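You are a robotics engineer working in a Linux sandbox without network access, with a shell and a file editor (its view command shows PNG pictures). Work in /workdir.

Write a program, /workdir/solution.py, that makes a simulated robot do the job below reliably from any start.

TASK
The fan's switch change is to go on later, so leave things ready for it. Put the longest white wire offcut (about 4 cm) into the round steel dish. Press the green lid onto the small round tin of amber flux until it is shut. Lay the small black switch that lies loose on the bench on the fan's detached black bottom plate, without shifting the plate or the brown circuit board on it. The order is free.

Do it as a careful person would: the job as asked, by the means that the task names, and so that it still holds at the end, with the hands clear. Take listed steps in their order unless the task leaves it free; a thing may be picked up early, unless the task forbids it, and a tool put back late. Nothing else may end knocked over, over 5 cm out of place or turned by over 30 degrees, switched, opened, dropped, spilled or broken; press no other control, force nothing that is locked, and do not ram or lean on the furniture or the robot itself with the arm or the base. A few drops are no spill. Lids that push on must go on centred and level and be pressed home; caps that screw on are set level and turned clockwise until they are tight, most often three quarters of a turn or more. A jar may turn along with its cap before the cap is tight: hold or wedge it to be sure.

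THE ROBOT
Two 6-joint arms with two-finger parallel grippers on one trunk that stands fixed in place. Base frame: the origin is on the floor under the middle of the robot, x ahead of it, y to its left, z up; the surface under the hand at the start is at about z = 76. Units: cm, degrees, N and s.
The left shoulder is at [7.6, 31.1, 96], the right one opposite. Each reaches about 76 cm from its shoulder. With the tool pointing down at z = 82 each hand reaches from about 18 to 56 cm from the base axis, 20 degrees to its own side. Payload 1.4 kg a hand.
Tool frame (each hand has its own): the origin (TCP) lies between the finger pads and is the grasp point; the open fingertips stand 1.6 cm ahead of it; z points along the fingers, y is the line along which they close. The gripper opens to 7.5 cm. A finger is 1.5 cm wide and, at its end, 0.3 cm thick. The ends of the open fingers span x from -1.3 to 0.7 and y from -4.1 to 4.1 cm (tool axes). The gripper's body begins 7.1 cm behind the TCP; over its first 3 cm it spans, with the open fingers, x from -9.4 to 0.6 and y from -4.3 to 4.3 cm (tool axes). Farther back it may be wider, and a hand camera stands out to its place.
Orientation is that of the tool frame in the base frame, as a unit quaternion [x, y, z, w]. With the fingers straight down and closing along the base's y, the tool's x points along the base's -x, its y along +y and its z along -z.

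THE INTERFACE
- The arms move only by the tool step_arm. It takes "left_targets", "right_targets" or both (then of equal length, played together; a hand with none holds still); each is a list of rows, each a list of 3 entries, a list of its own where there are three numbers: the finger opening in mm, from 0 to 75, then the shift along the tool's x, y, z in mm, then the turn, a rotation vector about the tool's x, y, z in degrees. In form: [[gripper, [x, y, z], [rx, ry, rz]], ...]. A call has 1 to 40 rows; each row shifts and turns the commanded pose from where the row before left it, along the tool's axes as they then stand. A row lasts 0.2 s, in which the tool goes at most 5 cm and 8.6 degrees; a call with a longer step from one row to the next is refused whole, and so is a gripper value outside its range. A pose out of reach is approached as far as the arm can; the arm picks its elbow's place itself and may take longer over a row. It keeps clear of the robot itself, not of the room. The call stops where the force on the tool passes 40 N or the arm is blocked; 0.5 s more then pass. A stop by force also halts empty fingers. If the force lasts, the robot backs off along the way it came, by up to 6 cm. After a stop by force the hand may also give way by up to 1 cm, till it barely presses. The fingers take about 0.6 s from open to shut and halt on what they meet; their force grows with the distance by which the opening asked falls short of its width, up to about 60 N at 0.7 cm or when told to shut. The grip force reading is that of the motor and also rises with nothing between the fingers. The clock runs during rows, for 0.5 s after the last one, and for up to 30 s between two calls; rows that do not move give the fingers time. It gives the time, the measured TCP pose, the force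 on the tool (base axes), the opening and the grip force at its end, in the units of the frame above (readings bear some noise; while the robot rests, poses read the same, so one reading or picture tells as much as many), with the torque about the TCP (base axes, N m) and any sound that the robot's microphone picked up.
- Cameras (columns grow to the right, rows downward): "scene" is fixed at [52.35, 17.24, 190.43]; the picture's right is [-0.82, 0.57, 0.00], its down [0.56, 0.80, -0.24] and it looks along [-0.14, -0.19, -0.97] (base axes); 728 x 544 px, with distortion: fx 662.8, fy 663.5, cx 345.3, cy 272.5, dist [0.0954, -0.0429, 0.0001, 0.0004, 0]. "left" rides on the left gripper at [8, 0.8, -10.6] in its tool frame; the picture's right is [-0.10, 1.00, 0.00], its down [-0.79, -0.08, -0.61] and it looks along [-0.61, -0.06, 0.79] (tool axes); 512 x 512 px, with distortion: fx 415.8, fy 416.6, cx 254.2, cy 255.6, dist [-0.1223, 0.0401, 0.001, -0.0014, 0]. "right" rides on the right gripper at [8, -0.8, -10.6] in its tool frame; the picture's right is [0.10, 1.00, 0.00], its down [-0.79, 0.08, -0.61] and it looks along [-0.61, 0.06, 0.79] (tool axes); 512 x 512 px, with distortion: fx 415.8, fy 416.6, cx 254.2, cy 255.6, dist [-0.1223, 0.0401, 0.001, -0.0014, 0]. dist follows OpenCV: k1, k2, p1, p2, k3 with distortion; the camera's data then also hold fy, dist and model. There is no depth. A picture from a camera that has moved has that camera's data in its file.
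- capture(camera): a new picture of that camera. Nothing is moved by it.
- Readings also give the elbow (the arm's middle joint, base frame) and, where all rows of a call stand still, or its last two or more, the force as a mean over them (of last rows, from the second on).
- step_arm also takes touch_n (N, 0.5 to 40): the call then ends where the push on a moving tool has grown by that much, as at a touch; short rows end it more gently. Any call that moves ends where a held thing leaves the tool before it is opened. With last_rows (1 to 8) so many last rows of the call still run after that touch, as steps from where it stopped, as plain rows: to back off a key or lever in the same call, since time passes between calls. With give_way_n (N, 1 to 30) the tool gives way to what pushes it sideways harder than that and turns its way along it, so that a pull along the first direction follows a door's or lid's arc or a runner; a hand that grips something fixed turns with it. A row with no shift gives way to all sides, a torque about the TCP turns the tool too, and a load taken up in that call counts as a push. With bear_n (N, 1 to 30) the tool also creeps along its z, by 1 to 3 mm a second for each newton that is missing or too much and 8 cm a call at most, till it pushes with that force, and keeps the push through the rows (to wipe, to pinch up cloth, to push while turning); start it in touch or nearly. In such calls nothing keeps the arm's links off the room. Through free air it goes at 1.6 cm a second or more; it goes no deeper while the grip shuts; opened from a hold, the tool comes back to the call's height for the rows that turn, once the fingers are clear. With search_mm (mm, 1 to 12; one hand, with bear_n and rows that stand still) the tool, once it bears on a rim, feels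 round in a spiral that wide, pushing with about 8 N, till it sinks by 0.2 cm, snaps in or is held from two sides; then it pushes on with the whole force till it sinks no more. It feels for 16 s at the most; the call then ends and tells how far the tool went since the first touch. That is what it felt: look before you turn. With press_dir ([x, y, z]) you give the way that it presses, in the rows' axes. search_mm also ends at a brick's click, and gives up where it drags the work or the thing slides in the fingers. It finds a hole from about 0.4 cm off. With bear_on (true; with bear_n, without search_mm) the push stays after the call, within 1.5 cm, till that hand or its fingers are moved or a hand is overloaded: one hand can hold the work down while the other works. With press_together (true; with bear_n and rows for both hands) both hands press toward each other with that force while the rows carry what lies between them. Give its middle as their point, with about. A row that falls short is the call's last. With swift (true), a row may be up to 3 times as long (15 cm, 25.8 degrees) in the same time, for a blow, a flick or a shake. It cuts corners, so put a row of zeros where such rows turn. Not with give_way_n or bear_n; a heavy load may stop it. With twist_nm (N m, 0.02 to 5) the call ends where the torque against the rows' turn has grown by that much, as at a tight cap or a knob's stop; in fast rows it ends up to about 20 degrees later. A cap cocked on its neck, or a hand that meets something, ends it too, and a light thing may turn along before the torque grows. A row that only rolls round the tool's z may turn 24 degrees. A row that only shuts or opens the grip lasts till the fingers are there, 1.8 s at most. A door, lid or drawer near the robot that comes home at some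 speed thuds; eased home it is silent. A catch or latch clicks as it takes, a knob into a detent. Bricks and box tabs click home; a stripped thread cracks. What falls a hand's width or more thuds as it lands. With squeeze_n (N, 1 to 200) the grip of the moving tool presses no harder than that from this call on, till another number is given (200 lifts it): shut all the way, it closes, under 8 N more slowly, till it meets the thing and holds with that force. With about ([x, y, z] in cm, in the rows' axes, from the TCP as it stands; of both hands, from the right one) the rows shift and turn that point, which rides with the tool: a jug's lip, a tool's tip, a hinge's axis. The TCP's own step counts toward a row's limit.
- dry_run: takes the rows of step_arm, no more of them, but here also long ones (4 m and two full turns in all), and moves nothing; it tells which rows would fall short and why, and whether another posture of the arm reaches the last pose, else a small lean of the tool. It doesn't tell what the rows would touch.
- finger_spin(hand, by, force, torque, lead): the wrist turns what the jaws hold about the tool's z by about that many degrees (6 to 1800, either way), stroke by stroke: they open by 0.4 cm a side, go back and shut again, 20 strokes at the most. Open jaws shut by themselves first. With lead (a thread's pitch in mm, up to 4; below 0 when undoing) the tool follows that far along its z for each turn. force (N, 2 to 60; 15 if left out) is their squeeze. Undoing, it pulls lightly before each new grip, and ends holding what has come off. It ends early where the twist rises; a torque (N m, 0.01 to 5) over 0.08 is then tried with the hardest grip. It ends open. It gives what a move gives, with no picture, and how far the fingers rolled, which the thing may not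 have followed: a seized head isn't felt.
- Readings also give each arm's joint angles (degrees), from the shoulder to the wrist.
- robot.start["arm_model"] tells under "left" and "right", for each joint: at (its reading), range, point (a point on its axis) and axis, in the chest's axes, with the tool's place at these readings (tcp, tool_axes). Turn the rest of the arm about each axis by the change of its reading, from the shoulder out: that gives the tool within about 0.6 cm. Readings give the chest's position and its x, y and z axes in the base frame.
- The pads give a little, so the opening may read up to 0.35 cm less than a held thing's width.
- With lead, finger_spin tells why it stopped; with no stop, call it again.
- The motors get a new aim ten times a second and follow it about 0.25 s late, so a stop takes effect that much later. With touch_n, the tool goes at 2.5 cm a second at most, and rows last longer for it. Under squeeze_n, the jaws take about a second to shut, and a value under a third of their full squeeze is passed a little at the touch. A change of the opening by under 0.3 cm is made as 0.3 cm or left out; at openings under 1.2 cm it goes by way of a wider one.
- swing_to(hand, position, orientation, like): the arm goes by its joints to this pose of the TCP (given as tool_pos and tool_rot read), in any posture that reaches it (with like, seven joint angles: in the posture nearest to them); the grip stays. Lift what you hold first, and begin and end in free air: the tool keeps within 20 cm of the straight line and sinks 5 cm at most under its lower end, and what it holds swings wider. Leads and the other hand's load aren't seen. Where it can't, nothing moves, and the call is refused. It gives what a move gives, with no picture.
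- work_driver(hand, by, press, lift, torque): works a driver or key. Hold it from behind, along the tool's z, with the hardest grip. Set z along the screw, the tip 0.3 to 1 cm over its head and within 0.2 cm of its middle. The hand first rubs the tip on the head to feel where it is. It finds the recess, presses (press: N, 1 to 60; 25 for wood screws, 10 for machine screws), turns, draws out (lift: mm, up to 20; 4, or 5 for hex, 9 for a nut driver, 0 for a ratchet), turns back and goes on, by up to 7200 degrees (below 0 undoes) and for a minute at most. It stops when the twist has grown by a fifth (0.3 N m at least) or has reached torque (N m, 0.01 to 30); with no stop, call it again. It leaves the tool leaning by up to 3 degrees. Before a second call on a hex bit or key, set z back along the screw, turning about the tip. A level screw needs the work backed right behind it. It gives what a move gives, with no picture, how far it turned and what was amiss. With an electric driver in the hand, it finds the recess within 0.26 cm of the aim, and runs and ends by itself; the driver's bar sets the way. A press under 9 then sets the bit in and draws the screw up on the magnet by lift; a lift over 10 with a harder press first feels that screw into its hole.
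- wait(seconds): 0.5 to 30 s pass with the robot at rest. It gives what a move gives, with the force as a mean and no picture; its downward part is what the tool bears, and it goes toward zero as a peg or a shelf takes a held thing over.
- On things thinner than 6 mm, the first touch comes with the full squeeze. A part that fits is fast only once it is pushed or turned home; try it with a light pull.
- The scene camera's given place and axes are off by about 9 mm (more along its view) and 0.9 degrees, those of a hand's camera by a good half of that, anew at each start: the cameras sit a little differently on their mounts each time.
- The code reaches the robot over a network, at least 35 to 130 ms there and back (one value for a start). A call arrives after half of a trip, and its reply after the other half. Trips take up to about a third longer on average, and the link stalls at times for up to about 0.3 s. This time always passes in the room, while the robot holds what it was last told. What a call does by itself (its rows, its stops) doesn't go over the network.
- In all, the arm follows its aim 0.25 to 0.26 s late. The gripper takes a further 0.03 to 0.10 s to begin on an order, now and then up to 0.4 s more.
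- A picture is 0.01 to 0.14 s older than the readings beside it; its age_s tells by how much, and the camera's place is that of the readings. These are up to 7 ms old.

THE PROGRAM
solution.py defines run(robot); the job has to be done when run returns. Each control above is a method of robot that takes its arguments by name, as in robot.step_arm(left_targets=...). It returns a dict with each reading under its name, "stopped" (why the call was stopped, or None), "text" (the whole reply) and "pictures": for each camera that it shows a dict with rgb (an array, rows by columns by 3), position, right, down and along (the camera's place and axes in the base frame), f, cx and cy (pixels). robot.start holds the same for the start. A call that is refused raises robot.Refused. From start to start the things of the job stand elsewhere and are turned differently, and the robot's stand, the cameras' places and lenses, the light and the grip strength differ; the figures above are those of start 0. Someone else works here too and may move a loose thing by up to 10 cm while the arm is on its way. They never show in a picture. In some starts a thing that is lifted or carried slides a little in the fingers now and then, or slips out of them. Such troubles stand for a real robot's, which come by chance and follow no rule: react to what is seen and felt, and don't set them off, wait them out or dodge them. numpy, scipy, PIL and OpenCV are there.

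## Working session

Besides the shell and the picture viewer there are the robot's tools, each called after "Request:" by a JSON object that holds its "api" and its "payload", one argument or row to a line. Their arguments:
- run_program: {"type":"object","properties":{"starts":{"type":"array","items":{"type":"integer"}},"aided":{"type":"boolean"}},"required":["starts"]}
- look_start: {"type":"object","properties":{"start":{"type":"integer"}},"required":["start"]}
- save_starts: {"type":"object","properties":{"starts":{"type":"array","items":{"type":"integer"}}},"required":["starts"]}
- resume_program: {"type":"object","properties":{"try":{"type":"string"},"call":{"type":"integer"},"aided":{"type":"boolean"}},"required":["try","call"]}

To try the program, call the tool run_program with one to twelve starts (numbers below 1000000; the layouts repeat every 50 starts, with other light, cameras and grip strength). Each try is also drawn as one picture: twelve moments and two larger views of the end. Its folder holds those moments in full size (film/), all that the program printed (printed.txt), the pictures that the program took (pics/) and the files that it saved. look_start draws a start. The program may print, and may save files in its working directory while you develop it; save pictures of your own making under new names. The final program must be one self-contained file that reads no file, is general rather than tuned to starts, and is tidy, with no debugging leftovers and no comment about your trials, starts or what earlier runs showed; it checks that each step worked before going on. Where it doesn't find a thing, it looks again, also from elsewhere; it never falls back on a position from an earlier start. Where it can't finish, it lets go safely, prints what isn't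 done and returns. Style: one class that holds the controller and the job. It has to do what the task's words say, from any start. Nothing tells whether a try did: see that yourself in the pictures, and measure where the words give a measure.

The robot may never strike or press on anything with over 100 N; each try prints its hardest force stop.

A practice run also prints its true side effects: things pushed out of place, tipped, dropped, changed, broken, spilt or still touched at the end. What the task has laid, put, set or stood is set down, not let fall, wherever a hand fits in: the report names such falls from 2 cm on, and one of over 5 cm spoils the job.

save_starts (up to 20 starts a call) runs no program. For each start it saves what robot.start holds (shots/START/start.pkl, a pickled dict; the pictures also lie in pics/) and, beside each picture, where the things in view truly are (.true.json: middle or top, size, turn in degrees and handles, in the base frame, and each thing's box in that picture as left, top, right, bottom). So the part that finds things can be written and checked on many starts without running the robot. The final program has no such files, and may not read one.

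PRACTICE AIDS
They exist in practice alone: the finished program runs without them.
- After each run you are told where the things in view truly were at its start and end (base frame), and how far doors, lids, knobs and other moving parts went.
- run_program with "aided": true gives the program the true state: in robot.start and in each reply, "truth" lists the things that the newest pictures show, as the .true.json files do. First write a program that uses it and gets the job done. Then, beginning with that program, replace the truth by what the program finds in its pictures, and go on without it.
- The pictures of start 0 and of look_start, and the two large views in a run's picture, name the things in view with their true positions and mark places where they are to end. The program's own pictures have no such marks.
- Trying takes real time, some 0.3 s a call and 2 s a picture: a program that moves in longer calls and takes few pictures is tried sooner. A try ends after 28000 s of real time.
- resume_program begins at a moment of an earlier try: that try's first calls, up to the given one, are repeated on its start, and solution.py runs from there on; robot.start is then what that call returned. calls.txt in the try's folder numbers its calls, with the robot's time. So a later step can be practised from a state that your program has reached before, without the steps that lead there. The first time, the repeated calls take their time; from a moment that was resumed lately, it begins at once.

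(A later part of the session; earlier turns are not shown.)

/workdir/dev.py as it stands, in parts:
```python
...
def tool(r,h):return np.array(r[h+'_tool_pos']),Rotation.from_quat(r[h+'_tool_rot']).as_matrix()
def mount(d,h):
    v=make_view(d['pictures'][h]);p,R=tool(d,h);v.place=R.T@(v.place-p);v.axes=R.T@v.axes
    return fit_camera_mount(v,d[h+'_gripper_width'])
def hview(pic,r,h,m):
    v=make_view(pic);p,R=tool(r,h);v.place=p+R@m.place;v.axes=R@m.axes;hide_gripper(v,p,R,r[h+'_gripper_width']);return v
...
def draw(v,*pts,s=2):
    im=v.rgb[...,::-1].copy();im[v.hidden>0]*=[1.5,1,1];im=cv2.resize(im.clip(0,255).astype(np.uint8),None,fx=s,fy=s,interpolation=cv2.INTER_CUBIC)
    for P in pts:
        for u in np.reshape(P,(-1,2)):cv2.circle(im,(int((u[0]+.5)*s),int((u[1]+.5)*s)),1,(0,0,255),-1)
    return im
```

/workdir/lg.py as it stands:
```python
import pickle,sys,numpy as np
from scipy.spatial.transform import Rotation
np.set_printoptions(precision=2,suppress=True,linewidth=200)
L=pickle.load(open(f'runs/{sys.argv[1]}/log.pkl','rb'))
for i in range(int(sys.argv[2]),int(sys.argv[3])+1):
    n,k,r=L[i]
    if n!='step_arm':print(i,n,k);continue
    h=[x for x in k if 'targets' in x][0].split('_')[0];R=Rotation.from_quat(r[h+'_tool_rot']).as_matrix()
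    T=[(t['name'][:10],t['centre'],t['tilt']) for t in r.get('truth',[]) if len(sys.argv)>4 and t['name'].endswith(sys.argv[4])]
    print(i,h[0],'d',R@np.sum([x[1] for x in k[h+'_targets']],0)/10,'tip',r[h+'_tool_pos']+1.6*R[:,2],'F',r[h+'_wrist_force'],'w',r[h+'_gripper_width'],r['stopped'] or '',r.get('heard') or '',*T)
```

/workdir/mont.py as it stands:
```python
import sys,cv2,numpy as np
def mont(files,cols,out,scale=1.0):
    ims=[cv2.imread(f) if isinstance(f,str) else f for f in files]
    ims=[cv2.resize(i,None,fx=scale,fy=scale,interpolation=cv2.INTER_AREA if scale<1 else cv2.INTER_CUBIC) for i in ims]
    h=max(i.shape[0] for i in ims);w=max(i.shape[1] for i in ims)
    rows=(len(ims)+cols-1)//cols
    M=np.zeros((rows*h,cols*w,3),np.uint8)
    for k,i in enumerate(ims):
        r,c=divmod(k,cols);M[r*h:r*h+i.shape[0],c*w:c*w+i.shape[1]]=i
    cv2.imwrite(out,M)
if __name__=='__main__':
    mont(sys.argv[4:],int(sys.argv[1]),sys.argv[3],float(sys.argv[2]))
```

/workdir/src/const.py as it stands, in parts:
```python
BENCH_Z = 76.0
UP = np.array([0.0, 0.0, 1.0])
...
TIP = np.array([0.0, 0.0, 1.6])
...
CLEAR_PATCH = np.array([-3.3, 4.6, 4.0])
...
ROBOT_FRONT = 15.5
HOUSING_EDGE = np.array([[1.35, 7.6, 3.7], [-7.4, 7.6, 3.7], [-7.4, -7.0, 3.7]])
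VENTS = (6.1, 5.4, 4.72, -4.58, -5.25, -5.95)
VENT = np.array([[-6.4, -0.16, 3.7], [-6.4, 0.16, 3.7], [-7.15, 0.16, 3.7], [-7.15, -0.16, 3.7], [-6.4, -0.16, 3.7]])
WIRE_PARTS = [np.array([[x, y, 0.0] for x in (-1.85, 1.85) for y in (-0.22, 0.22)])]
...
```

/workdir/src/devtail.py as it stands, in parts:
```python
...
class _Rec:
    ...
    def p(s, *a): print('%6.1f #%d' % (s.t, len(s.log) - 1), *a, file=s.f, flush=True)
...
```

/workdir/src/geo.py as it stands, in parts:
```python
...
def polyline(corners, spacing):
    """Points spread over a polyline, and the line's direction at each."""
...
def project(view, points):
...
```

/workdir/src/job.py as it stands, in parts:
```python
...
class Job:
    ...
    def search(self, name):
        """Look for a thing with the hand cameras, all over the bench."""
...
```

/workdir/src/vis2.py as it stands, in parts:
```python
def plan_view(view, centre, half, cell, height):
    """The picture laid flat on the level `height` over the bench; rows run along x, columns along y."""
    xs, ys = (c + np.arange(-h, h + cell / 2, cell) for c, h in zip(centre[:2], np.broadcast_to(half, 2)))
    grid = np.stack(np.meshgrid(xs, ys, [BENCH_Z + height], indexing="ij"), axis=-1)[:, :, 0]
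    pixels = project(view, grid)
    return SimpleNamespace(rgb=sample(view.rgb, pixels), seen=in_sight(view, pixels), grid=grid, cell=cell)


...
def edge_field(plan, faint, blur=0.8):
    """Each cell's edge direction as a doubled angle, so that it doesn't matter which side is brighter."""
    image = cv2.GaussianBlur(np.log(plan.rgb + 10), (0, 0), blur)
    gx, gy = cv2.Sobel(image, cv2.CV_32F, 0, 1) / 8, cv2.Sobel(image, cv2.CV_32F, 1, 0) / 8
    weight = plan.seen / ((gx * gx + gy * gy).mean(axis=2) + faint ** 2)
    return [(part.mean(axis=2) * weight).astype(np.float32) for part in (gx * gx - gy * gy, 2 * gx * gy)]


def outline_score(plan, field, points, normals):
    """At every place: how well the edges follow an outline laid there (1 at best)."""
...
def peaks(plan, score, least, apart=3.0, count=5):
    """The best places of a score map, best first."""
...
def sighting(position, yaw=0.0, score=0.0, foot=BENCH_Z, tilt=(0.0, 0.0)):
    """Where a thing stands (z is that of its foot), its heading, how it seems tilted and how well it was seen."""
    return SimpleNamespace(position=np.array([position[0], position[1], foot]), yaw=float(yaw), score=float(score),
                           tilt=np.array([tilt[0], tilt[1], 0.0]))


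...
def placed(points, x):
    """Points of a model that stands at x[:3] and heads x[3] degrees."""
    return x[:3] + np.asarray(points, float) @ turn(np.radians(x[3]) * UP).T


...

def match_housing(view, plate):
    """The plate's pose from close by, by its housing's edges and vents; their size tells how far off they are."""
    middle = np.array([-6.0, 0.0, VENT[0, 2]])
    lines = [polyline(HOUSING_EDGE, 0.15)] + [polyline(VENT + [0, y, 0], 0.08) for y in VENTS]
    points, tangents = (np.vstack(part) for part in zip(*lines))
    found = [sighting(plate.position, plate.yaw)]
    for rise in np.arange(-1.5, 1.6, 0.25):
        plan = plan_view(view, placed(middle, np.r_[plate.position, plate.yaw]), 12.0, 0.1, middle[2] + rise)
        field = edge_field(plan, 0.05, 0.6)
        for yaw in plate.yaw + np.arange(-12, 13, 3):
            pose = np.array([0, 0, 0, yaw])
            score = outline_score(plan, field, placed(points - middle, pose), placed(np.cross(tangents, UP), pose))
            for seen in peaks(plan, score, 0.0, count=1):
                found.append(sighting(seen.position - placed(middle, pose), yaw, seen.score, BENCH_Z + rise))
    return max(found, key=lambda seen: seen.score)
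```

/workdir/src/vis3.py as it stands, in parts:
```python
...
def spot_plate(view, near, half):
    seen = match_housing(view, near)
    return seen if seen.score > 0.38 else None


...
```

```bash
cd /workdir && rm -f v/*.png; sed -n 25,36p runs/009_start8/trace.txt | cut -c1-200; cat > t14.py <<'E'
from dev import *
def call_view(run,i):
    log=pickle.load(open(f'runs/{run}/log.pkl','rb'));d=log[0][2];last=dict(d)
    for n,k,r in log[:i+1]:last.update(r)
    h=k['camera'];v=hview(r['pictures'][h],last,h,mount(d,h)[0]);v.T={t['name']:t for t in r.get('truth',[])};v.p,v.R=tool(last,h);v.h=h;v.w=last[h+'_gripper_width'];return v
if __name__=='__main__':
  ims=[]
  for run,i,x in [('009_start4',79,[61.56,-8.44,75,21]),('009_start8',169,[60,-10.99,75,15]),('009_start5',95,[66.77,-3.97,76.5,27]),('009_start1',83,[60.49,-11.51,75.75,18])]:
    v=call_view(run,i);v.rgb=255*(v.rgb/255)**0.55
    P=[project(v,placed(polyline(l,0.1)[0],np.array(x,float))) for l in [HOUSING_EDGE]+[VENT+[0,y,0] for y in VENTS]]
    ims.append(draw(v,*P,s=1.5))
  mont(ims,2,'v/a.png')
E
python3 t14.py
```

```text
  55.1 #51 survey -> None plate [ 60.2 -11.6  76. ] y24 s0.87; dish [55.  21.2 76. ] y0 s0.64; tin [31.2  5.8 76. ] y0 s1.03; lid [ 38.2 -21.4  76. ] y0 s0.45; wire [ 48.69 -11.15  76.  ] y95 s0.43; s
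  55.1 #51 choose right switch [ 34.9  -13.15  85.  ] .. .. -> <30,0,0> tip [ 25.01 -47.88  98.38] lag [ 0.01  0.12 -0.02] w 7.49 g 0 F [-1.3, 2.0, 0.0]
  60.7 #54 sight right switch 6.00 -> [ 34.85 -12.71  76.  ] y165 s0.65 tip [ 35.04 -13.04  85.36] lag [0.14 0.11 0.36] w 7.49 g 0 F [0.8, 0.2, 1.4] TRUE [35.5, -12.5, 76.7] y169.0 t16
  60.7 #54 choose right switch [ 34.85 -12.71  76.  ] .. .. -> <-15,15,0> tip [ 35.04 -13.04  85.36] lag [0.14 0.11 0.36] w 7.49 g 0 F [0.8, 0.2, 1.4]
  65.1 #56 sight right switch 2.50 -> [ 35.01 -12.68  76.  ] y165 s0.66 tip [ 34.92 -12.78  83.78] lag [ 0.07 -0.08 -0.22] w 3.15 g 0 F [3.7, 1.1, -0.3] TRUE [35.5, -12.5, 76.7] y169.0 t16
  66.9 #58 sight right switch 2.50 -> [ 35.11 -12.86  76.  ] y165 s0.60 tip [ 35.19 -12.66  80.89] lag [0.18 0.02 0.39] w 3.15 g 0 F [0.0, 1.1, 1.7] TRUE [35.5, -12.5, 76.7] y169.0 t16
  68.8 #60 sight right switch 2.50 -> [ 35.14 -12.93  76.  ] y165 s0.55 tip [ 35.39 -12.56  78.83] lag [0.27 0.3  0.43] w 3.15 g 0 F [-1.9, -1.1, 2.6] TRUE [35.5, -12.5, 76.7] y169.0 t16
  80.9 #74 lower right [ 35.14 -12.93  76.  ] 1.50 -> True tip [ 35.14 -12.95  75.84] lag [0.17 0.21 0.94] w 3.15 g 0 F [-0.9, -0.8, 5.7]
  80.9 #75 sight right switch 2.50 -0.39 -> [ 35.57 -13.04  76.  ] y165 s0.59 tip [ 35.14 -12.95  75.84] lag [0.17 0.21 0.94] w 3.15 g 0 F [-0.9, -0.8, 5.7] TRUE [35.5, -12.5, 76.7] y169.0 t16
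  87.4 #82 XX lower Setback('the hand met something on its way down')
  87.4 #82 park left -> None tip [25.04 48.12 98.14] lag [ 0.04  0.12 -0.26] w 7.49 g 0 F [0.9, -0.1, -1.5]
  92.0 #84 park right -> None tip [ 25.07 -47.81  98.31] lag [ 0.07  0.19 -0.09] w 7.49 g 0 F [-2.8, 4.9, -3.6]
```

View /workdir/v/a.png

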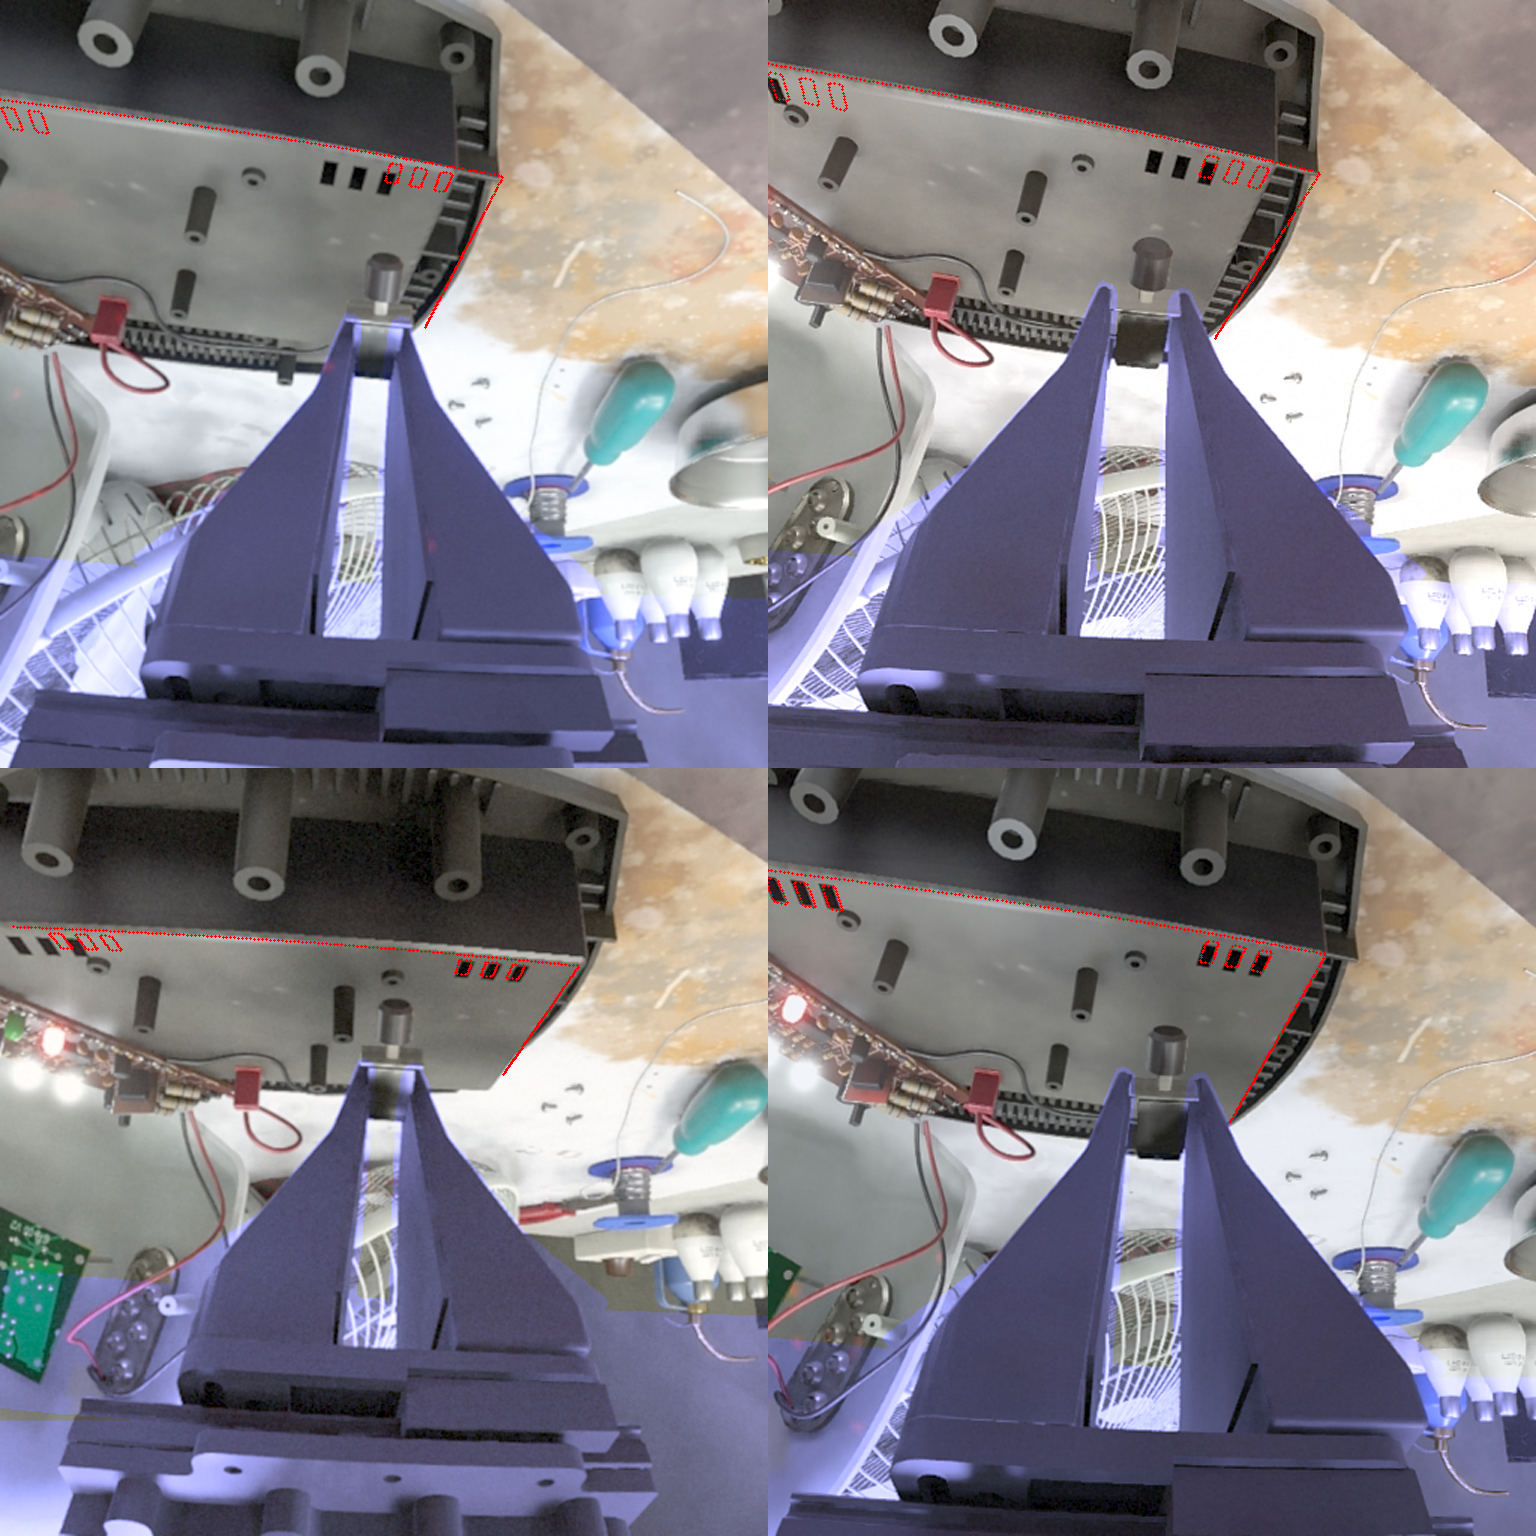

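```bash
cd /workdir && rm -f v/*.png; python3 - <<'E'
s=open('src/vis2.py').read()
i=s.index('def match_housing')
s=s[:i]+'''def match_housing(view, plate):
    """The plate's pose from close by, by its housing's corner and vents; their size tells how far off they are."""
    middle = np.array([-6.0, 5.4, CLEAR_PATCH[2]])
    lines = [polyline(HOUSING_CORNER, 0.15)] + [polyline(VENT + [0, y, 0], 0.07) for y in VENTS]
    points, tangents = (np.vstack(part) for part in zip(*lines))
    found = [sighting(plate.position, plate.yaw)]
    for rise in np.arange(-1.5, 2.1, 0.25):
        plan = plan_view(view, placed(middle, np.r_[plate.position, plate.yaw]), 8.0, 0.07, middle[2] + rise)
        field = edge_field(plan, 0.05, 0.8)
        for yaw in plate.yaw + np.arange(-12, 13, 3):
            pose = np.array([0, 0, 0, yaw])
            score = outline_score(plan, field, placed(points - middle, pose), placed(np.cross(tangents, UP), pose))
            for seen in peaks(plan, score, 0.0, count=1):
                found.append(sighting(seen.position - placed(middle, pose), yaw, seen.score, BENCH_Z + rise))
    return max(found, key=lambda seen: seen.score)
'''
open('src/vis2.py','w').write(s)
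s=open('src/const.py').read()
s=s.replace('HOUSING_EDGE = np.array([[1.35, 7.6, 3.7], [-7.4, 7.6, 3.7], [-7.4, -7.0, 3.7]])','HOUSING_CORNER = np.array([[-3.0, 7.6, 4.0], [-7.4, 7.6, 4.0], [-7.4, 2.5, 4.0]])')
s=s.replace('VENTS = (6.1, 5.4, 4.72, -4.58, -5.25, -5.95)','VENTS = (6.1, 5.41, 4.72)')
s=s.replace('VENT = np.array([[-6.4, -0.16, 3.7], [-6.4, 0.16, 3.7], [-7.15, 0.16, 3.7], [-7.15, -0.16, 3.7], [-6.4, -0.16, 3.7]])','VENT = np.array([[-6.4, -0.16, 4.0], [-6.4, 0.16, 4.0], [-7.15, 0.16, 4.0], [-7.15, -0.16, 4.0], [-6.4, -0.16, 4.0]])')
open('src/const.py','w').write(s)
E
cat >> dev.py <<'E'
import re,functools
@functools.lru_cache(3)
def load(run):
    log=pickle.load(open(f'runs/{run}/log.pkl','rb'));return log,{h:mount(log[0][2],h)[0] for h in ['left','right']}
def call_view(run,i):
    log,M=load(run);last={};T={}
    for n,k,r in log[:i+1]:
        last.update(r);T.update({t['name']:t for t in r.get('truth') or []})
    h=k['camera'];v=hview(r['pictures'][h],last,h,M[h]);v.T=T;v.p,v.R=tool(last,h);v.tip=v.p+v.R@TIP;v.h=h;v.w=last[h+'_gripper_width'];return v
def calls(run,pat):
    return [(int(re.search(r'#(\d+)',l).group(1)),l) for l in open(f'runs/{run}/trace.txt') if re.search(pat,l)]
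def runs(pat):return sorted(p.split('/')[1] for p in glob.glob(f'runs/{pat}/trace.txt'))
E
cat > t14.py <<'E'
from dev import *
import time
ims=[]
for run in runs('00[89]*'):
  for i,l in calls(run,'sight right plate')[:2]:
    v=call_view(run,i);T=np.array(v.T['fan bottom plate']['centre']);t=time.time()
    s=match_housing(v,sighting(T+[1,1,0],22));x=np.r_[s.position,s.yaw]
    sw=np.array(v.T['new power switch']['centre'])
    off=v.tip+[0,0,0.55]-sw
    err=placed(CLEAR_PATCH,x)-placed(CLEAR_PATCH,np.r_[T[:2],76,22])
    bg=match_housing(v,sighting(T+[4,14,0],22)).score
    print(run,i,x,'%.2f bg %.2f'%(s.score,bg),'err',err,'hand off',off,'%.1f s'%(time.time()-t))
    v.rgb=255*(v.rgb/255)**0.55
    P=[project(v,placed(polyline(l,0.1)[0],x)) for l in [HOUSING_CORNER]+[VENT+[0,y,0] for y in VENTS]]
    ims.append(draw(v,*P,project(v,placed(CLEAR_PATCH,x)),s=1.5)[50:400,200:620])
mont(ims,4,'v/a.png')
E
python3 t14.py
```

```text
008_start2 110 [ 60.39 -11.16  76.    19.  ] 0.66 bg 0.22 err [0.15 0.48 0.  ] hand off [0.05 0.49 0.13] 2.2 s
009_start0 93 [ 60.53 -11.3   76.25  19.  ] 0.69 bg 0.24 err [0.29 0.34 0.25] hand off [0.52 0.39 0.53] 2.1 s
009_start1 83 [ 60.28 -11.97  75.75  16.  ] 0.65 bg 0.26 err [ 0.22 -0.08 -0.25] hand off [ 0.25 -0.   -0.28] 2.1 s
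009_start3 82 [60.82 -5.7  76.25 22.  ] 0.66 bg 0.25 err [0.42 0.7  0.25] hand off [0.52 0.59 0.65] 1.8 s
009_start4 79 [ 60.81 -10.88  76.25  19.  ] 0.66 bg 0.25 err [0.57 0.76 0.25] hand off [0.9  0.93 0.72] 1.8 s
009_start4 161 [ 60.81 -10.95  76.25  19.  ] 0.66 bg 0.22 err [0.57 0.69 0.25] hand off [0.31 0.7  0.68] 1.9 s
009_start5 95 [65.65 -4.68 77.   28.  ] 0.74 bg 0.20 err [-0.04  1.2   1.  ] hand off [0.87 1.39 1.29] 1.9 s
009_start5 158 [65.3  -4.89 77.25 28.  ] 0.73 bg 0.20 err [-0.39  0.99  1.25] hand off [0.85 1.42 1.38] 2.0 s
009_start6 84 [60.68 -5.49 76.5  22.  ] 0.66 bg 0.23 err [0.28 0.91 0.5 ] hand off [0.56 0.86 0.72] 2.0 s
009_start7 83 [ 59.83 -11.44  76.75  19.  ] 0.66 bg 0.22 err [-0.41  0.2   0.75] hand off [0.03 0.44 0.3 ] 2.0 s
009_start8 169 [ 59.51 -12.81  76.    16.  ] 0.70 bg 0.27 err [-0.55 -0.92  0.  ] hand off [ 0.22 -0.56 -0.44] 2.1 s
```

View /workdir/v/a.png

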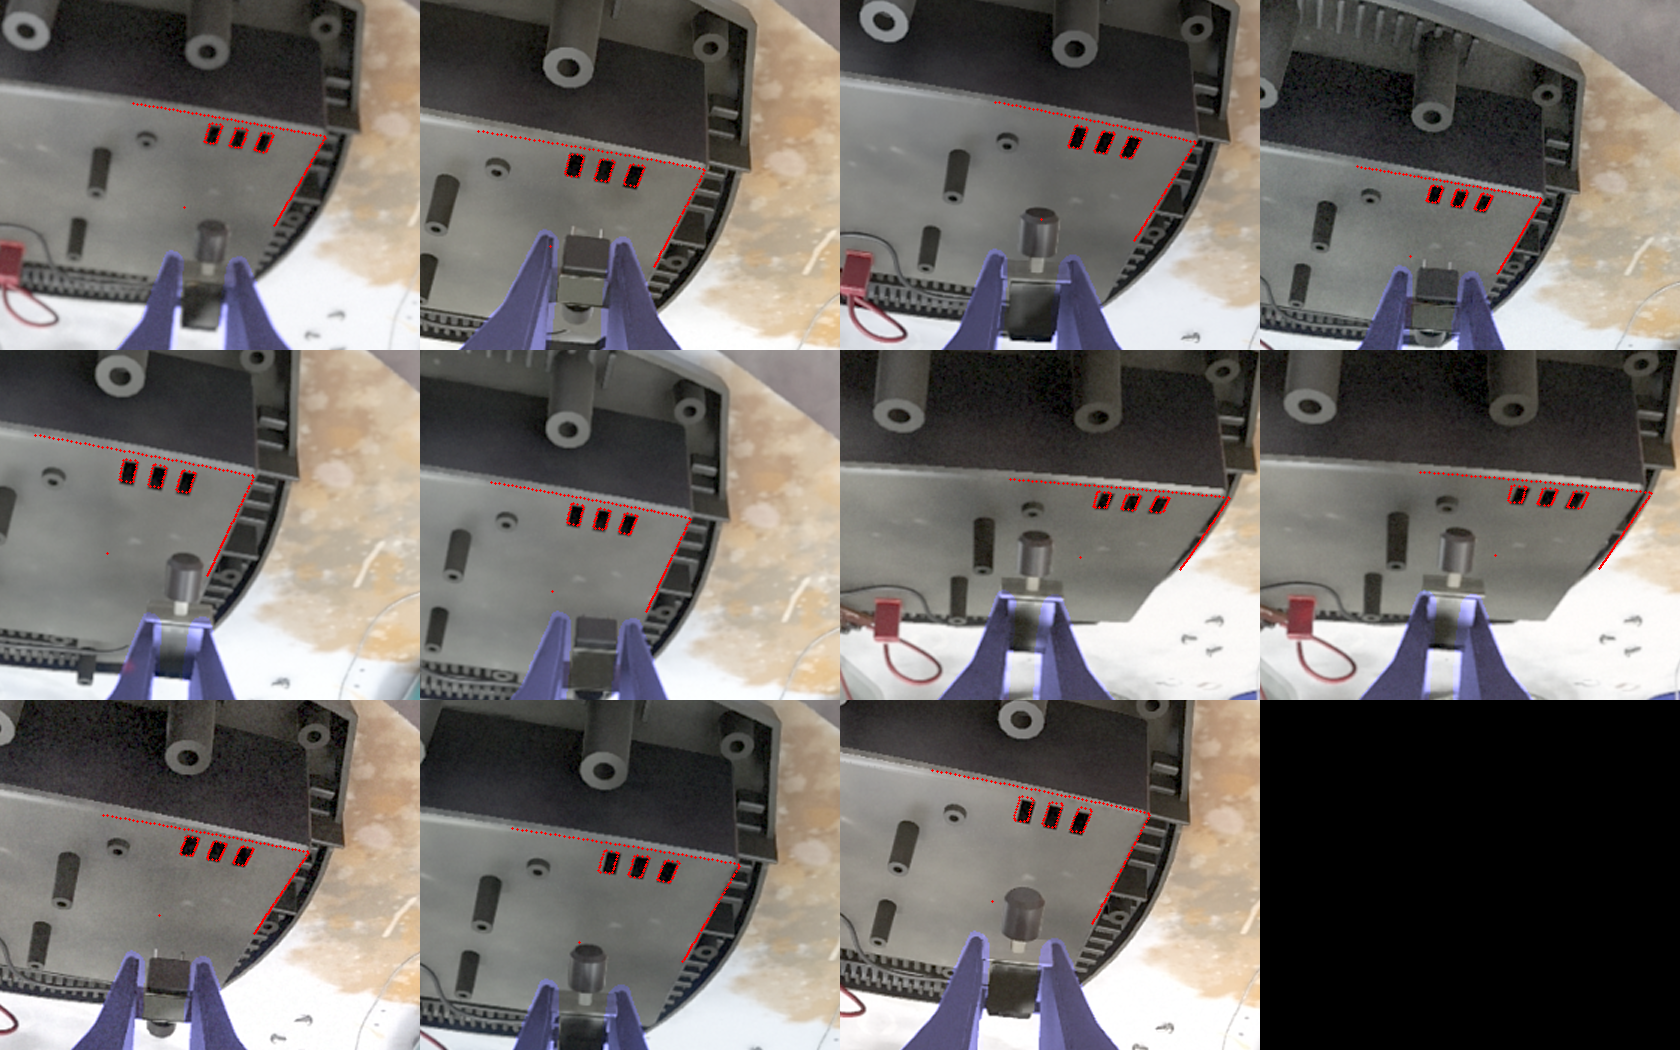

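```bash
cd /workdir && sed -i 's/seen.score > 0.38 else None/seen.score > 0.45 else None/' src/vis3.py; awk '{split($2,a,"#"); if (a[2]>=99) print}' runs/009_start3/trace.txt | grep -vE "park|grip " | sed -E 's/plate \[[^;]*; dish [^;]*; //; s/; wire.*//; s/ lag \[[^]]*\]//; s/ g [0-9]+ F \[[^]]*\]//; s/  +/ /g' | cut -c1-200 | head -70
```

```text
 102.8 #99 survey -> None tin [35.6 20.8 76. ] y0 s0.87; lid [30.2 -6.8 76. ] y0 s0.43
 102.8 #99 choose left lid [30.2 -6.8 85. ] .. .. -> <-57,10,0> tip [25.15 47.93 98.1 ] w 7.49
 109.6 #102 sight left lid 6.00 -> [26.26 -9.1 76.11] y0 s1.00 t[-2.19 -2.64] tip [30.49 -6.95 85.7 ] w 7.49 TRUE [26.4, -7.2, 76.4] y-38.0 t0
 109.6 #102 choose left lid [26.26 -9.1 76.11] .. .. -> <-63,-0,0> tip [30.49 -6.95 85.7 ] w 7.49
 111.0 #104 sight left lid 2.50 -> [25.97 -9.03 75.97] y0 s1.00 t[-2.14 -0.97] tip [26.45 -9.16 84.41] w 7.49 TRUE [26.4, -7.2, 76.4] y-38.0 t0
 112.3 #106 XX sight Setback("the lid isn't where it was")
 118.3 #109 survey -> None tin [35.6 20.8 76. ] y0 s0.88; lid [ 31.8 -16.2 76. ] y0 s0.45
 118.3 #109 choose left lid [ 31.8 -16.2 85. ] .. .. -> <-61,20,0> tip [24.96 47.76 98.42] w 7.49
 125.8 #112 sight left lid 6.00 -> [ 28.03 -18.86 76.5 ] y0 s1.00 t[-2.72 -1.7 ] tip [ 32.06 -16.03 85.29] w 7.49 TRUE [28.2, -16.9, 76.4] y-38.0 t0
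 125.8 #112 choose left lid [ 28.03 -18.86 76.5 ] .. .. -> <-66,20,-0> tip [ 32.06 -16.03 85.29] w 7.49
 127.2 #114 sight left lid 2.50 -> [ 27.9 -19.02 76.56] y0 s1.00 t[-2.98 -1.32] tip [ 28.25 -18.86 84.88] w 7.49 TRUE [28.2, -16.9, 76.4] y-38.0 t0
 128.5 #116 sight left lid 2.50 -> [ 27.71 -18.82 76.77] y0 s1.00 t[-2.55 -1.3 ] tip [ 28.08 -18.87 79.89] w 7.49 TRUE [28.2, -16.9, 76.4] y-38.0 t0
 129.4 #118 sight left lid 2.50 -> [ 27.7 -18.78 76.65] y0 s1.00 t[-3.03 -1.29] tip [ 28.01 -18.74 78.46] w 7.49 TRUE [28.2, -16.9, 76.4] y-38.0 t0
 138.6 #130 lower left [ 27.7 -18.78 76.65] 1.50 -> True tip [ 27.71 -18.8 77.04] w 7.49
 138.6 #131 sight left lid 2.50 0.72 -> [ 27.72 -18.62 75.89] y0 s0.96 t[-2.89 -0.89] tip [ 27.71 -18.8 77.04] w 7.49 TRUE [28.2, -16.9, 76.4] y-38.0 t0
 143.9 #135 grasp left lid <-66,20,-0> -> None tip [ 27.36 -18.01 77.77] w 5.73
 149.0 #137 carry left [33.2 17.52 82.3 ] <-24,23,0> -> None tip [33.33 17.48 82.2 ] w 5.73
 149.0 #138 sight left tin 5.00 -> [32.59 20.51 76.2 ] y0 s0.90 t[-0.96 -2.8 ] tip [33.33 17.48 82.2 ] w 5.73 TRUE [32.0, 21.2, 76.9] y-120.0 t0
 151.0 #140 settle left [32.73 20.36 82.09] -> None tip [32.73 20.32 82.11] w 5.73
 151.0 #141 lid_in_hand left view -> [32.73 20.32 81.54 -0.02 -0.05] tip [32.73 20.32 82.11] w 5.73 TRUE lid-tin [ 0.1 -0.2 4.9] t1
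 153.4 #144 settle left [32.56 20.62 81.06] -> None tip [32.53 20.69 81.09] w 5.73
 153.4 #145 lid_in_hand left view -> [32.52 20.69 80.52 -0.02 -0.06] tip [32.53 20.69 81.09] w 5.73 TRUE lid-tin [-0.1 0.1 3.9] t1
 155.0 #147 settle left [32.5 20.64 80.12] -> None tip [32.5 20.62 80.26] w 5.73
 155.0 #148 lid_in_hand left view -> [32.52 20.6 79.66 -0.02 -0.07] tip [32.5 20.62 80.26] w 5.73 TRUE lid-tin [0. 0.1 3.1] t1
 167.1 #164 lower left [32.31 20.63 78.13] 1.00 -> False tip [32.84 20.4 76.88] w 5.77 TRUE lid-tin [0. 0. 0.8] t0
 170.3 #167 release left -> None tip [31.82 20.71 79.54] w 7.14 TRUE lid-tin [0. 0. 0.8] t0
 170.3 #167 seat_lid left -> None tip [31.82 20.71 79.54] w 7.14
 170.3 #168 XX sight Setback("the lid isn't where it was")
 175.0 #171 survey -> None tin [ 26.8 -29.6 76. ] y0 s0.40; lid [35.4 20.8 76. ] y0 s0.44
 175.0 #171 choose right lid [35.4 20.8 85. ] .. .. -> <60,30,0> tip [ 24.92 -48.18 97.63] w 7.49
 182.8 #174 sight right lid 6.00 -> [31.88 22.53 78.28] y0 s0.99 t[ 2.41 -0.51] tip [35.56 20.66 84.85] w 7.49 TRUE [32.2, 21.1, 77.7] y7.0 t0
 182.8 #174 XX choose OutOfReach('the right hand has no safe way to the lid')
 189.3 #176 choose left lid [31.88 22.53 87.28] .. .. -> <-16,-0,0> tip [24.96 47.87 98.37] w 7.49
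 192.7 #179 sight left lid 6.00 -> [32.8 20.53 77.13] y0 s1.00 t[-1.18 -1.15] tip [32.06 22.45 87.6 ] w 7.49 TRUE [32.2, 21.1, 77.7] y7.0 t0
 192.7 #179 choose left lid [32.8 20.53 77.13] .. .. -> <-19,-0,0> tip [32.06 22.45 87.6 ] w 7.49
 193.8 #181 sight left lid 2.50 -> [32.65 20.44 77.07] y0 s1.00 t[-0.47 -0.87] tip [32.59 20.72 85.26] w 7.49 TRUE [32.2, 21.1, 77.7] y7.0 t0
 195.2 #183 sight left lid 2.50 -> [32.6 20.43 76.96] y0 s1.00 t[-1.17 -2.9 ] tip [32.9 20.45 81.18] w 7.49 TRUE [32.2, 21.1, 77.7] y7.0 t0
 196.3 #185 sight left lid 2.50 -> [32.53 20.44 76.95] y0 s1.00 t[-1.74 -3.37] tip [32.86 20.45 79.07] w 7.49 TRUE [32.2, 21.1, 77.7] y7.0 t0
 202.4 #193 lower left [32.53 20.44 76.95] 0.00 -> False tip [32.47 20.42 77.02] w 7.49 TRUE lid-tin [0. 0. 0.8] t0
 202.4 #194 sight left lid 2.50 0.00 -> [32.35 20.47 76.99] y0 s0.94 t[-1.91 -1.54] tip [32.47 20.42 77.02] w 7.49 TRUE [32.2, 21.1, 77.7] y7.0 t0
 206.9 #197 grasp left lid <-19,-0,0> -> None tip [31.92 20.62 79.38] w 5.81
 210.4 #199 carry left [33. 0. 79.] <-48,-0,0> -> None tip [33.1 0.04 79.17] w 5.73
 219.6 #211 lower left [33. 0. 76.] 1.50 -> True tip [32.99 -0.06 76.1 ] w 5.73
 222.9 #214 release left -> None tip [32.7 0.59 78.16] w 7.14
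 228.3 #216 relay lid left .. -> None 
 228.3 #216 choose right lid [33. 0. 85.] .. .. -> <48,10,-0> tip [ 25.01 -47.95 97.6 ] w 7.49
 233.2 #219 sight right lid 6.00 -> [33.3 2.51 76.09] y0 s1.00 t[ 1.47 -0.79] tip [33.03 -0.07 84.7 ] w 7.49 TRUE [33.3, 1.2, 76.4] y-17.0 t0
 233.2 #219 choose right lid [33.3 2.51 76.09] .. .. -> <-265,0,0> tip [33.03 -0.07 84.7 ] w 7.49
 236.3 #221 sight right lid 2.50 -> [32.85 2.39 76.02] y0 s1.00 t[ 1.68 -0.35] tip [33.09 2.38 83.57] w 7.49 TRUE [33.3, 1.2, 76.4] y-17.0 t0
 237.7 #223 sight right lid 2.50 -> [32.82 2.4 76.05] y0 s1.00 t[ 1.48 -0.4 ] tip [32.98 2.46 79.66] w 7.49 TRUE [33.3, 1.2, 76.4] y-17.0 t0
 238.7 #225 sight right lid 2.50 -> [32.82 2.36 75.99] y0 s1.00 t[ 2.13 -1.17] tip [32.97 2.55 77.54] w 7.49 TRUE [33.3, 1.2, 76.4] y-17.0 t0
 244.1 #232 lower right [32.82 2.36 75.99] 1.50 -> True tip [32.78 2.2 76.29] w 7.49
 244.1 #233 sight right lid 2.50 0.23 -> [32.87 2.23 75.75] y0 s0.93 t[ 1.71 -0.27] tip [32.78 2.2 76.29] w 7.49 TRUE [33.3, 1.2, 76.4] y-17.0 t0
 249.2 #237 grasp right lid <-265,0,0> -> None tip [32.68 2.05 77.93] w 5.81
 253.5 #239 carry right [ 25.4 -26.17 82.3 ] <53,2,-1> -> None tip [ 25.42 -26.22 81.54] w 5.81
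 253.5 #240 XX sight Setback("the tin isn't where it was")
 257.9 #242 carry right [32.81 2.17 80.37] <-265,2,-1> -> None tip [32.81 1.97 79.83] w 5.81
 257.9 #243 survey ['tin'] -> None wire [ 54.75 -29.91 76. ] y168 s0.33; switch [21.64 -3.71 76. ] y0 s0.10; tin [35.4 21. 76. ] y0 s0.90
 259.9 #244 !! ["right hand out of reach, approached as far as the arm can: row 5 (row 5: the arm can't take that pose from this posture; short by 0.6 cm and 1.0 degrees)"]
 260.6 #245 carry right [36.31 22.2 82.3 ] <53,2,-1> -> None tip [34.36 10.21 80.21] w 5.81
 260.6 #246 XX sight Setback("the tin isn't where it was")
 264.2 #248 carry right [32.81 2.17 80.37] <-265,2,-1> -> None tip [39.28 -9.52 78.02] w 5.73
 264.2 #249 survey ['tin'] -> None wire [ 54.75 -29.91 76. ] y168 s0.33; switch [21.64 -3.71 76. ] y0 s0.10; tin [35.4 21. 76. ] y0 s0.90
 268.0 #251 carry right [36.31 22.2 82.3 ] <53,2,-1> -> None tip [34.25 10.14 80.69] w 5.73
 268.0 #252 XX sight Setback("the tin isn't where it was")
 271.6 #254 carry right [32.81 2.17 80.37] <-265,2,-1> -> None tip [39.11 -9.56 78.07] w 5.73
 271.6 #255 survey ['tin'] -> None wire [ 54.75 -29.91 76. ] y168 s0.33; switch [21.64 -3.71 76. ] y0 s0.10; tin [35.4 21. 76. ] y0 s0.90
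 271.6 #255 XX seat_lid Setback("the tin wasn't found")
 273.3 #257 carry right [32.81 2.17 79.37] <-265,2,-1> -> None tip [39.34 -9.35 77.71] w 5.73
 278.1 #263 lower right [32.81 2.17 76.37] 1.50 -> True tip [39.55 -9.26 76.1 ] w 5.73
```

```bash
cd /workdir && python3 lg.py 009_start3 147 168 "tin lid" | cut -c1-170; for s in 0 1 4 5 6 7 8; do echo "== $s"; grep -E "lid_in_hand|lid-tin|press_lid" runs/009_start$s/trace.txt | sed -E 's/ lag \[[^]]*\]//; s/ g [0-9]+ F / /; s/  +/ /g' | cut -c1-170 | tail -6; done
```

```text
147 l d [ 0.03 -0.02 -0.19] tip [32.5  20.62 80.26] F [0.0, -0.3, 2.1] w 5.73   ('flux tin l', [32.0, 21.3, 80.0], 1)
148 capture {'camera': 'left'}
149 l d [-0.13  0.01 -0.25] tip [32.4  20.57 79.99] F [0.2, 0.6, 2.0] w 5.73   ('flux tin l', [31.9, 21.3, 79.8], 1)
150 l d [-0.06  0.04 -0.25] tip [32.32 20.64 79.76] F [0.6, 0.3, 1.6] w 5.73   ('flux tin l', [31.8, 21.4, 79.5], 1)
151 l d [-0.01 -0.01 -0.25] tip [32.27 20.66 79.51] F [-0.8, 0.8, 3.6] w 5.73   ('flux tin l', [31.8, 21.4, 79.3], 1)
152 l d [ 0.03 -0.02 -0.25] tip [32.35 20.62 79.24] F [0.2, -1.0, 2.7] w 5.73   ('flux tin l', [31.8, 21.4, 79.0], 1)
153 l d [-0.03  0.01 -0.25] tip [32.27 20.58 78.94] F [1.1, 0.0, 2.3] w 5.73   ('flux tin l', [31.8, 21.4, 78.7], 1)
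154 l d [ 0.03  0.04 -0.25] tip [32.36 20.59 78.67] F [0.3, 0.3, 1.2] w 5.73   ('flux tin l', [31.8, 21.4, 78.4], 1)
155 l d [-0.04  0.03 -0.25] tip [32.27 20.67 78.5 ] F [-0.8, 0.4, 2.5] w 5.73   ('flux tin l', [31.8, 21.4, 78.3], 1)
156 l d [ 0.    0.   -0.25] tip [32.28 20.63 78.4 ] F [-0.3, 0.0, 3.8] w 5.73   ('flux tin l', [31.8, 21.4, 78.2], 2)
157 l d [ 0.    0.   -0.25] tip [32.28 20.62 78.35] F [-0.9, 0.3, 5.7] w 5.73   ('flux tin l', [31.8, 21.4, 78.2], 3)
158 l d [ 0.   -0.   -0.25] tip [32.47 20.52 78.01] F [-0.7, 0.0, 4.7] w 5.73   ('flux tin l', [32.0, 21.3, 77.9], 7)
159 l d [ 0.   -0.   -0.25] tip [32.6  20.47 77.83] F [0.2, 0.4, 4.2] w 5.73   ('flux tin l', [32.1, 21.2, 77.8], 2)
160 l d [ 0.   -0.   -0.25] tip [32.62 20.42 77.71] F [-1.9, 0.2, 5.6] w 5.73   ('flux tin l', [32.1, 21.2, 77.8], 2)
161 l d [ 0.   -0.   -0.25] tip [32.69 20.45 77.58] F [-2.4, 0.7, 9.1] w 5.73   ('flux tin l', [32.1, 21.1, 77.7], 0)
162 l d [ 0.   -0.   -0.25] tip [32.72 20.45 77.47] F [-3.3, 0.5, 11.2] w 5.73   ('flux tin l', [32.1, 21.1, 77.7], 0)
163 l d [ 0.   -0.   -0.25] tip [32.71 20.4  77.41] F [-2.8, 0.6, 13.7] w 5.73   ('flux tin l', [32.1, 21.1, 77.7], 0)
164 l d [ 0.   -0.   -0.25] tip [32.84 20.4  76.88] F [-0.4, 0.6, 8.2] w 5.77   ('flux tin l', [32.2, 21.1, 77.7], 0)
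165 l d [-0.01  0.    0.5 ] tip [32.82 20.32 76.92] F [0.7, -0.4, 3.7] w 5.73   ('flux tin l', [32.2, 21.1, 77.7], 0)
166 l d [-0. -0. -0.] tip [32.59 20.44 76.76] F [1.5, 0.9, 1.3] w 7.14   ('flux tin l', [32.2, 21.1, 77.7], 0)
167 l d [ 0.05 -0.02  3.5 ] tip [31.82 20.71 79.54] F [-0.8, -0.3, -4.3] w 7.14   ('flux tin l', [32.2, 21.1, 77.7], 0)
168 capture {'camera': 'left'}
== 0
 154.9 #143 lid_in_hand right view -> [23.6 3.73 80.42 -0.02 -0.01] tip [23.65 3.77 80.99] w 5.69 [1.6, 3.8, -1.2] TRUE lid-tin [0. 0.2 3.9] t1
 156.5 #146 lid_in_hand right view -> [23.6 3.66 79.55 -0. -0.03] tip [23.64 3.69 80.15] w 5.69 [1.2, 1.5, 0.3] TRUE lid-tin [-0.1 0.1 3.1] t1
 165.8 #158 lower right [23.7 3.62 77.96] 1.00 -> True tip [23.72 3.6 78.27] w 5.69 [0.8, -0.2, 5.6] TRUE lid-tin [-0.1 0. 1.3] t1
 169.0 #161 release right -> None tip [23.46 2.99 80.46] w 7.10 [-0.4, 0.5, -2.4] TRUE lid-tin [-0.1 0.1 1.1] t6
 179.9 #172 lower right [23.83 3.78 78.59] 1.50 -> True tip [23.73 3.59 78.66] w 0.00 [0.5, 0.4, 3.4] TRUE lid-tin [-0.1 0. 1.1] t6
 184.5 #177 press_lid right -> True tip [23.45 3.11 80.67] w 0.00 [0.8, 1.1, -3.1] TRUE lid-tin [0. 0. 0.7] t0
== 1
 208.6 #215 lid_in_hand left view -> [26.81 -3.86 80.58 0. 0.01] tip [26.8 -3.81 80.2 ] w 5.85 [2.8, -4.5, -0.2] TRUE lid-tin [ 0.1 -0.2 4.1] t4
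 211.1 #219 lid_in_hand left view -> [26.88 -3.93 79.65 -0.02 -0. ] tip [26.88 -3.89 79.28] w 5.85 [1.6, -1.3, 0.0] TRUE lid-tin [ 0.2 -0.2 3.2] t3
 220.2 #230 lower left [26.85 -3.85 77.05] 1.00 -> True tip [26.85 -3.84 77.36] w 5.85 [-0.6, 0.5, 4.9] TRUE lid-tin [ 0.2 -0.1 1.3] t2
 223.6 #233 release left -> None tip [26.68 -3.26 79.43] w 7.25 [-0.9, 1.4, -3.2] TRUE lid-tin [ 0.2 -0.1 1.2] t9
 236.4 #246 lower left [27.12 -4.12 78.61] 1.50 -> True tip [27.17 -4.37 78.69] w 0.00 [1.6, -2.5, 5.7] TRUE lid-tin [ 0.2 -0.1 1.2] t9
 244.8 #255 press_lid left -> True tip [26.72 -3.73 80.19] w 0.00 [1.4, -2.9, -2.3] TRUE lid-tin [0. 0. 0.7] t0
== 4
 448.4 #394 lid_in_hand left view -> [37.64 11.9 80.57 -0.05 -0.03] tip [37.7 11.9 81. ] w 5.84 [2.4, -1.4, 1.2] TRUE lid-tin [0.1 0. 4.3] t1
 450.2 #397 lid_in_hand left view -> [37.53 11.88 79.35 -0.05 -0.04] tip [37.6 11.88 79.79] w 5.84 [-0.9, 1.1, 1.9] TRUE lid-tin [0.1 0. 3.1] t1
 460.7 #409 lower left [37.33 11.94 77.88] 1.00 -> True tip [37.32 11.83 77.72] w 5.84 [0.7, 0.9, 5.2] TRUE lid-tin [-0.2 0.1 1.1] t9
 464.1 #412 release left -> None tip [36.69 12.25 79.79] w 7.24 [1.2, 0.3, -2.2] TRUE lid-tin [-0.1 0.1 1.1] t6
 476.0 #423 lower left [37.72 11.65 78.37] 1.50 -> True tip [37.83 11.62 78.54] w 0.00 [1.0, -0.1, 5.5] TRUE lid-tin [-0.1 0. 1.1] t6
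 479.1 #426 press_lid left -> True tip [37.17 11.94 80.47] w 0.00 [-0.1, 0.8, -2.6] TRUE lid-tin [0. 0. 0.7] t0
== 5
 461.4 #459 lid_in_hand left view -> [32.2 24.14 80.23 -0. -0. ] tip [31.95 24.22 80.68] w 5.71 [-1.0, 0.6, 3.1] TRUE lid-tin [-0.2 0.1 4.1] t1
 463.1 #462 lid_in_hand left view -> [32.37 24.13 79.19 -0.01 -0.02] tip [32.07 24.22 79.69] w 5.71 [0.0, -0.4, 1.6] TRUE lid-tin [-0.1 0.1 3.1] t1
 470.7 #472 lower left [32.12 24.15 77.38] 1.00 -> True tip [32.23 24.12 77.72] w 5.71 [-1.3, 0.0, 8.2] TRUE lid-tin [0. 0. 1.3] t1
 474.0 #475 release left -> None tip [31.61 24.24 80.52] w 7.10 [0.6, 0.9, -3.4] TRUE lid-tin [0. 0. 0.8] t0
 485.1 #486 lower left [32.71 23.98 77.9 ] 1.50 -> True tip [33.06 23.9 78.08] w 0.03 [-2.5, -0.1, 10.7] TRUE lid-tin [0. 0. 0.8] t0
 487.9 #489 press_lid left -> True tip [32.47 24. 80.15] w 0.03 [-0.9, -0.1, -2.9] TRUE lid-tin [0. 0. 0.7] t0
== 6
 145.0 #138 lid_in_hand left view -> [35.47 9.48 80.39 -0.02 0.02] tip [35.59 9.44 80.77] w 5.83 [2.4, -1.9, 1.5] TRUE lid-tin [-0.1 0.2 4.2] t0
 146.6 #141 lid_in_hand left view -> [35.44 9.33 79.25 -0.03 0. ] tip [35.57 9.28 79.62] w 5.83 [-0.4, -0.9, 0.5] TRUE lid-tin [0. 0.1 3.1] t0
 154.2 #151 lower left [35.57 9.27 77.56] 1.00 -> True tip [35.53 9.24 77.79] w 5.83 [0.1, -0.2, 5.4] TRUE lid-tin [-0.1 0.1 1.3] t1
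 157.5 #154 release left -> None tip [35.01 9.67 79.99] w 7.22 [1.0, 0.3, -2.3] TRUE lid-tin [-0.1 0.2 1.2] t11
 168.7 #166 lower left [35.54 9.28 78.41] 1.50 -> True tip [35.68 9.18 78.6 ] w 0.00 [-0.7, 0.0, 5.4] TRUE lid-tin [-0.1 0.2 1.3] t1
 178.4 #177 press_lid left -> True tip [35.13 9.68 80.24] w 0.00 [-0.8, -1.0, -2.8] TRUE lid-tin [0. 0. 0.7] t0
== 7
 137.2 #136 lid_in_hand right view -> [21.72 10.37 80.28 -0.01 0.03] tip [21.72 10.28 80.62] w 5.78 [4.1, 6.9, -0.8] TRUE lid-tin [-0.2 0.1 3.8] t2
 140.3 #141 lid_in_hand right view -> [21.91 10.33 79.32 0.01 0.02] tip [21.9 10.21 79.7 ] w 5.78 [-2.3, -2.5, -1.6] TRUE lid-tin [-0.2 0.1 3. ] t2
 152.5 #157 lower right [22.1 10.08 77.65] 1.00 -> True tip [22.18 10.23 77.43] w 5.74 [1.0, 2.1, 2.9] TRUE lid-tin [0. 0. 0.8] t0
 155.7 #160 release right -> None tip [21.91 9.55 79.21] w 7.14 [0.8, 0.8, -2.7] TRUE lid-tin [0. 0. 0.8] t0
 168.1 #173 lower right [22.23 10.55 78.14] 1.50 -> True tip [22.26 10.65 78.27] w 0.00 [0.3, 0.4, 3.7] TRUE lid-tin [0. 0. 0.8] t0
 175.3 #181 press_lid right -> True tip [22.02 9.87 79.53] w 0.00 [0.6, 0.4, -2.4] TRUE lid-tin [0. 0. 0.7] t0
== 8
 236.2 #227 lid_in_hand right view -> [31.24 5.53 80.12 -0.02 0.06] tip [31.19 5.38 80.55] w 5.74 [0.7, 4.0, 0.7] TRUE lid-tin [-0.2 -0.2 3.7] t1
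 238.0 #230 lid_in_hand right view -> [31.37 5.68 79.63 -0.02 0.05] tip [31.32 5.53 80.04] w 5.74 [1.1, 1.0, 1.4] TRUE lid-tin [0. 0. 3.3] t1
 248.7 #243 lower right [31.31 5.55 77.74] 1.00 -> True tip [31.36 5.58 77.57] w 5.74 [1.2, 3.0, 5.1] TRUE lid-tin [0. 0. 0.8] t0
 252.4 #246 release right -> None tip [30.97 5.03 79.57] w 7.14 [4.7, 7.8, -2.5] TRUE lid-tin [0. 0. 0.8] t0
 264.6 #258 lower right [31.43 5.96 78.11] 1.50 -> True tip [31.53 6.06 78.31] w 0.00 [-0.6, -1.7, 4.3] TRUE lid-tin [0. 0. 0.8] t0
 273.2 #267 press_lid right -> True tip [31.28 5.7 80.04] w 0.00 [2.8, 3.5, -1.4] TRUE lid-tin [0. 0. 0.7] t0
```

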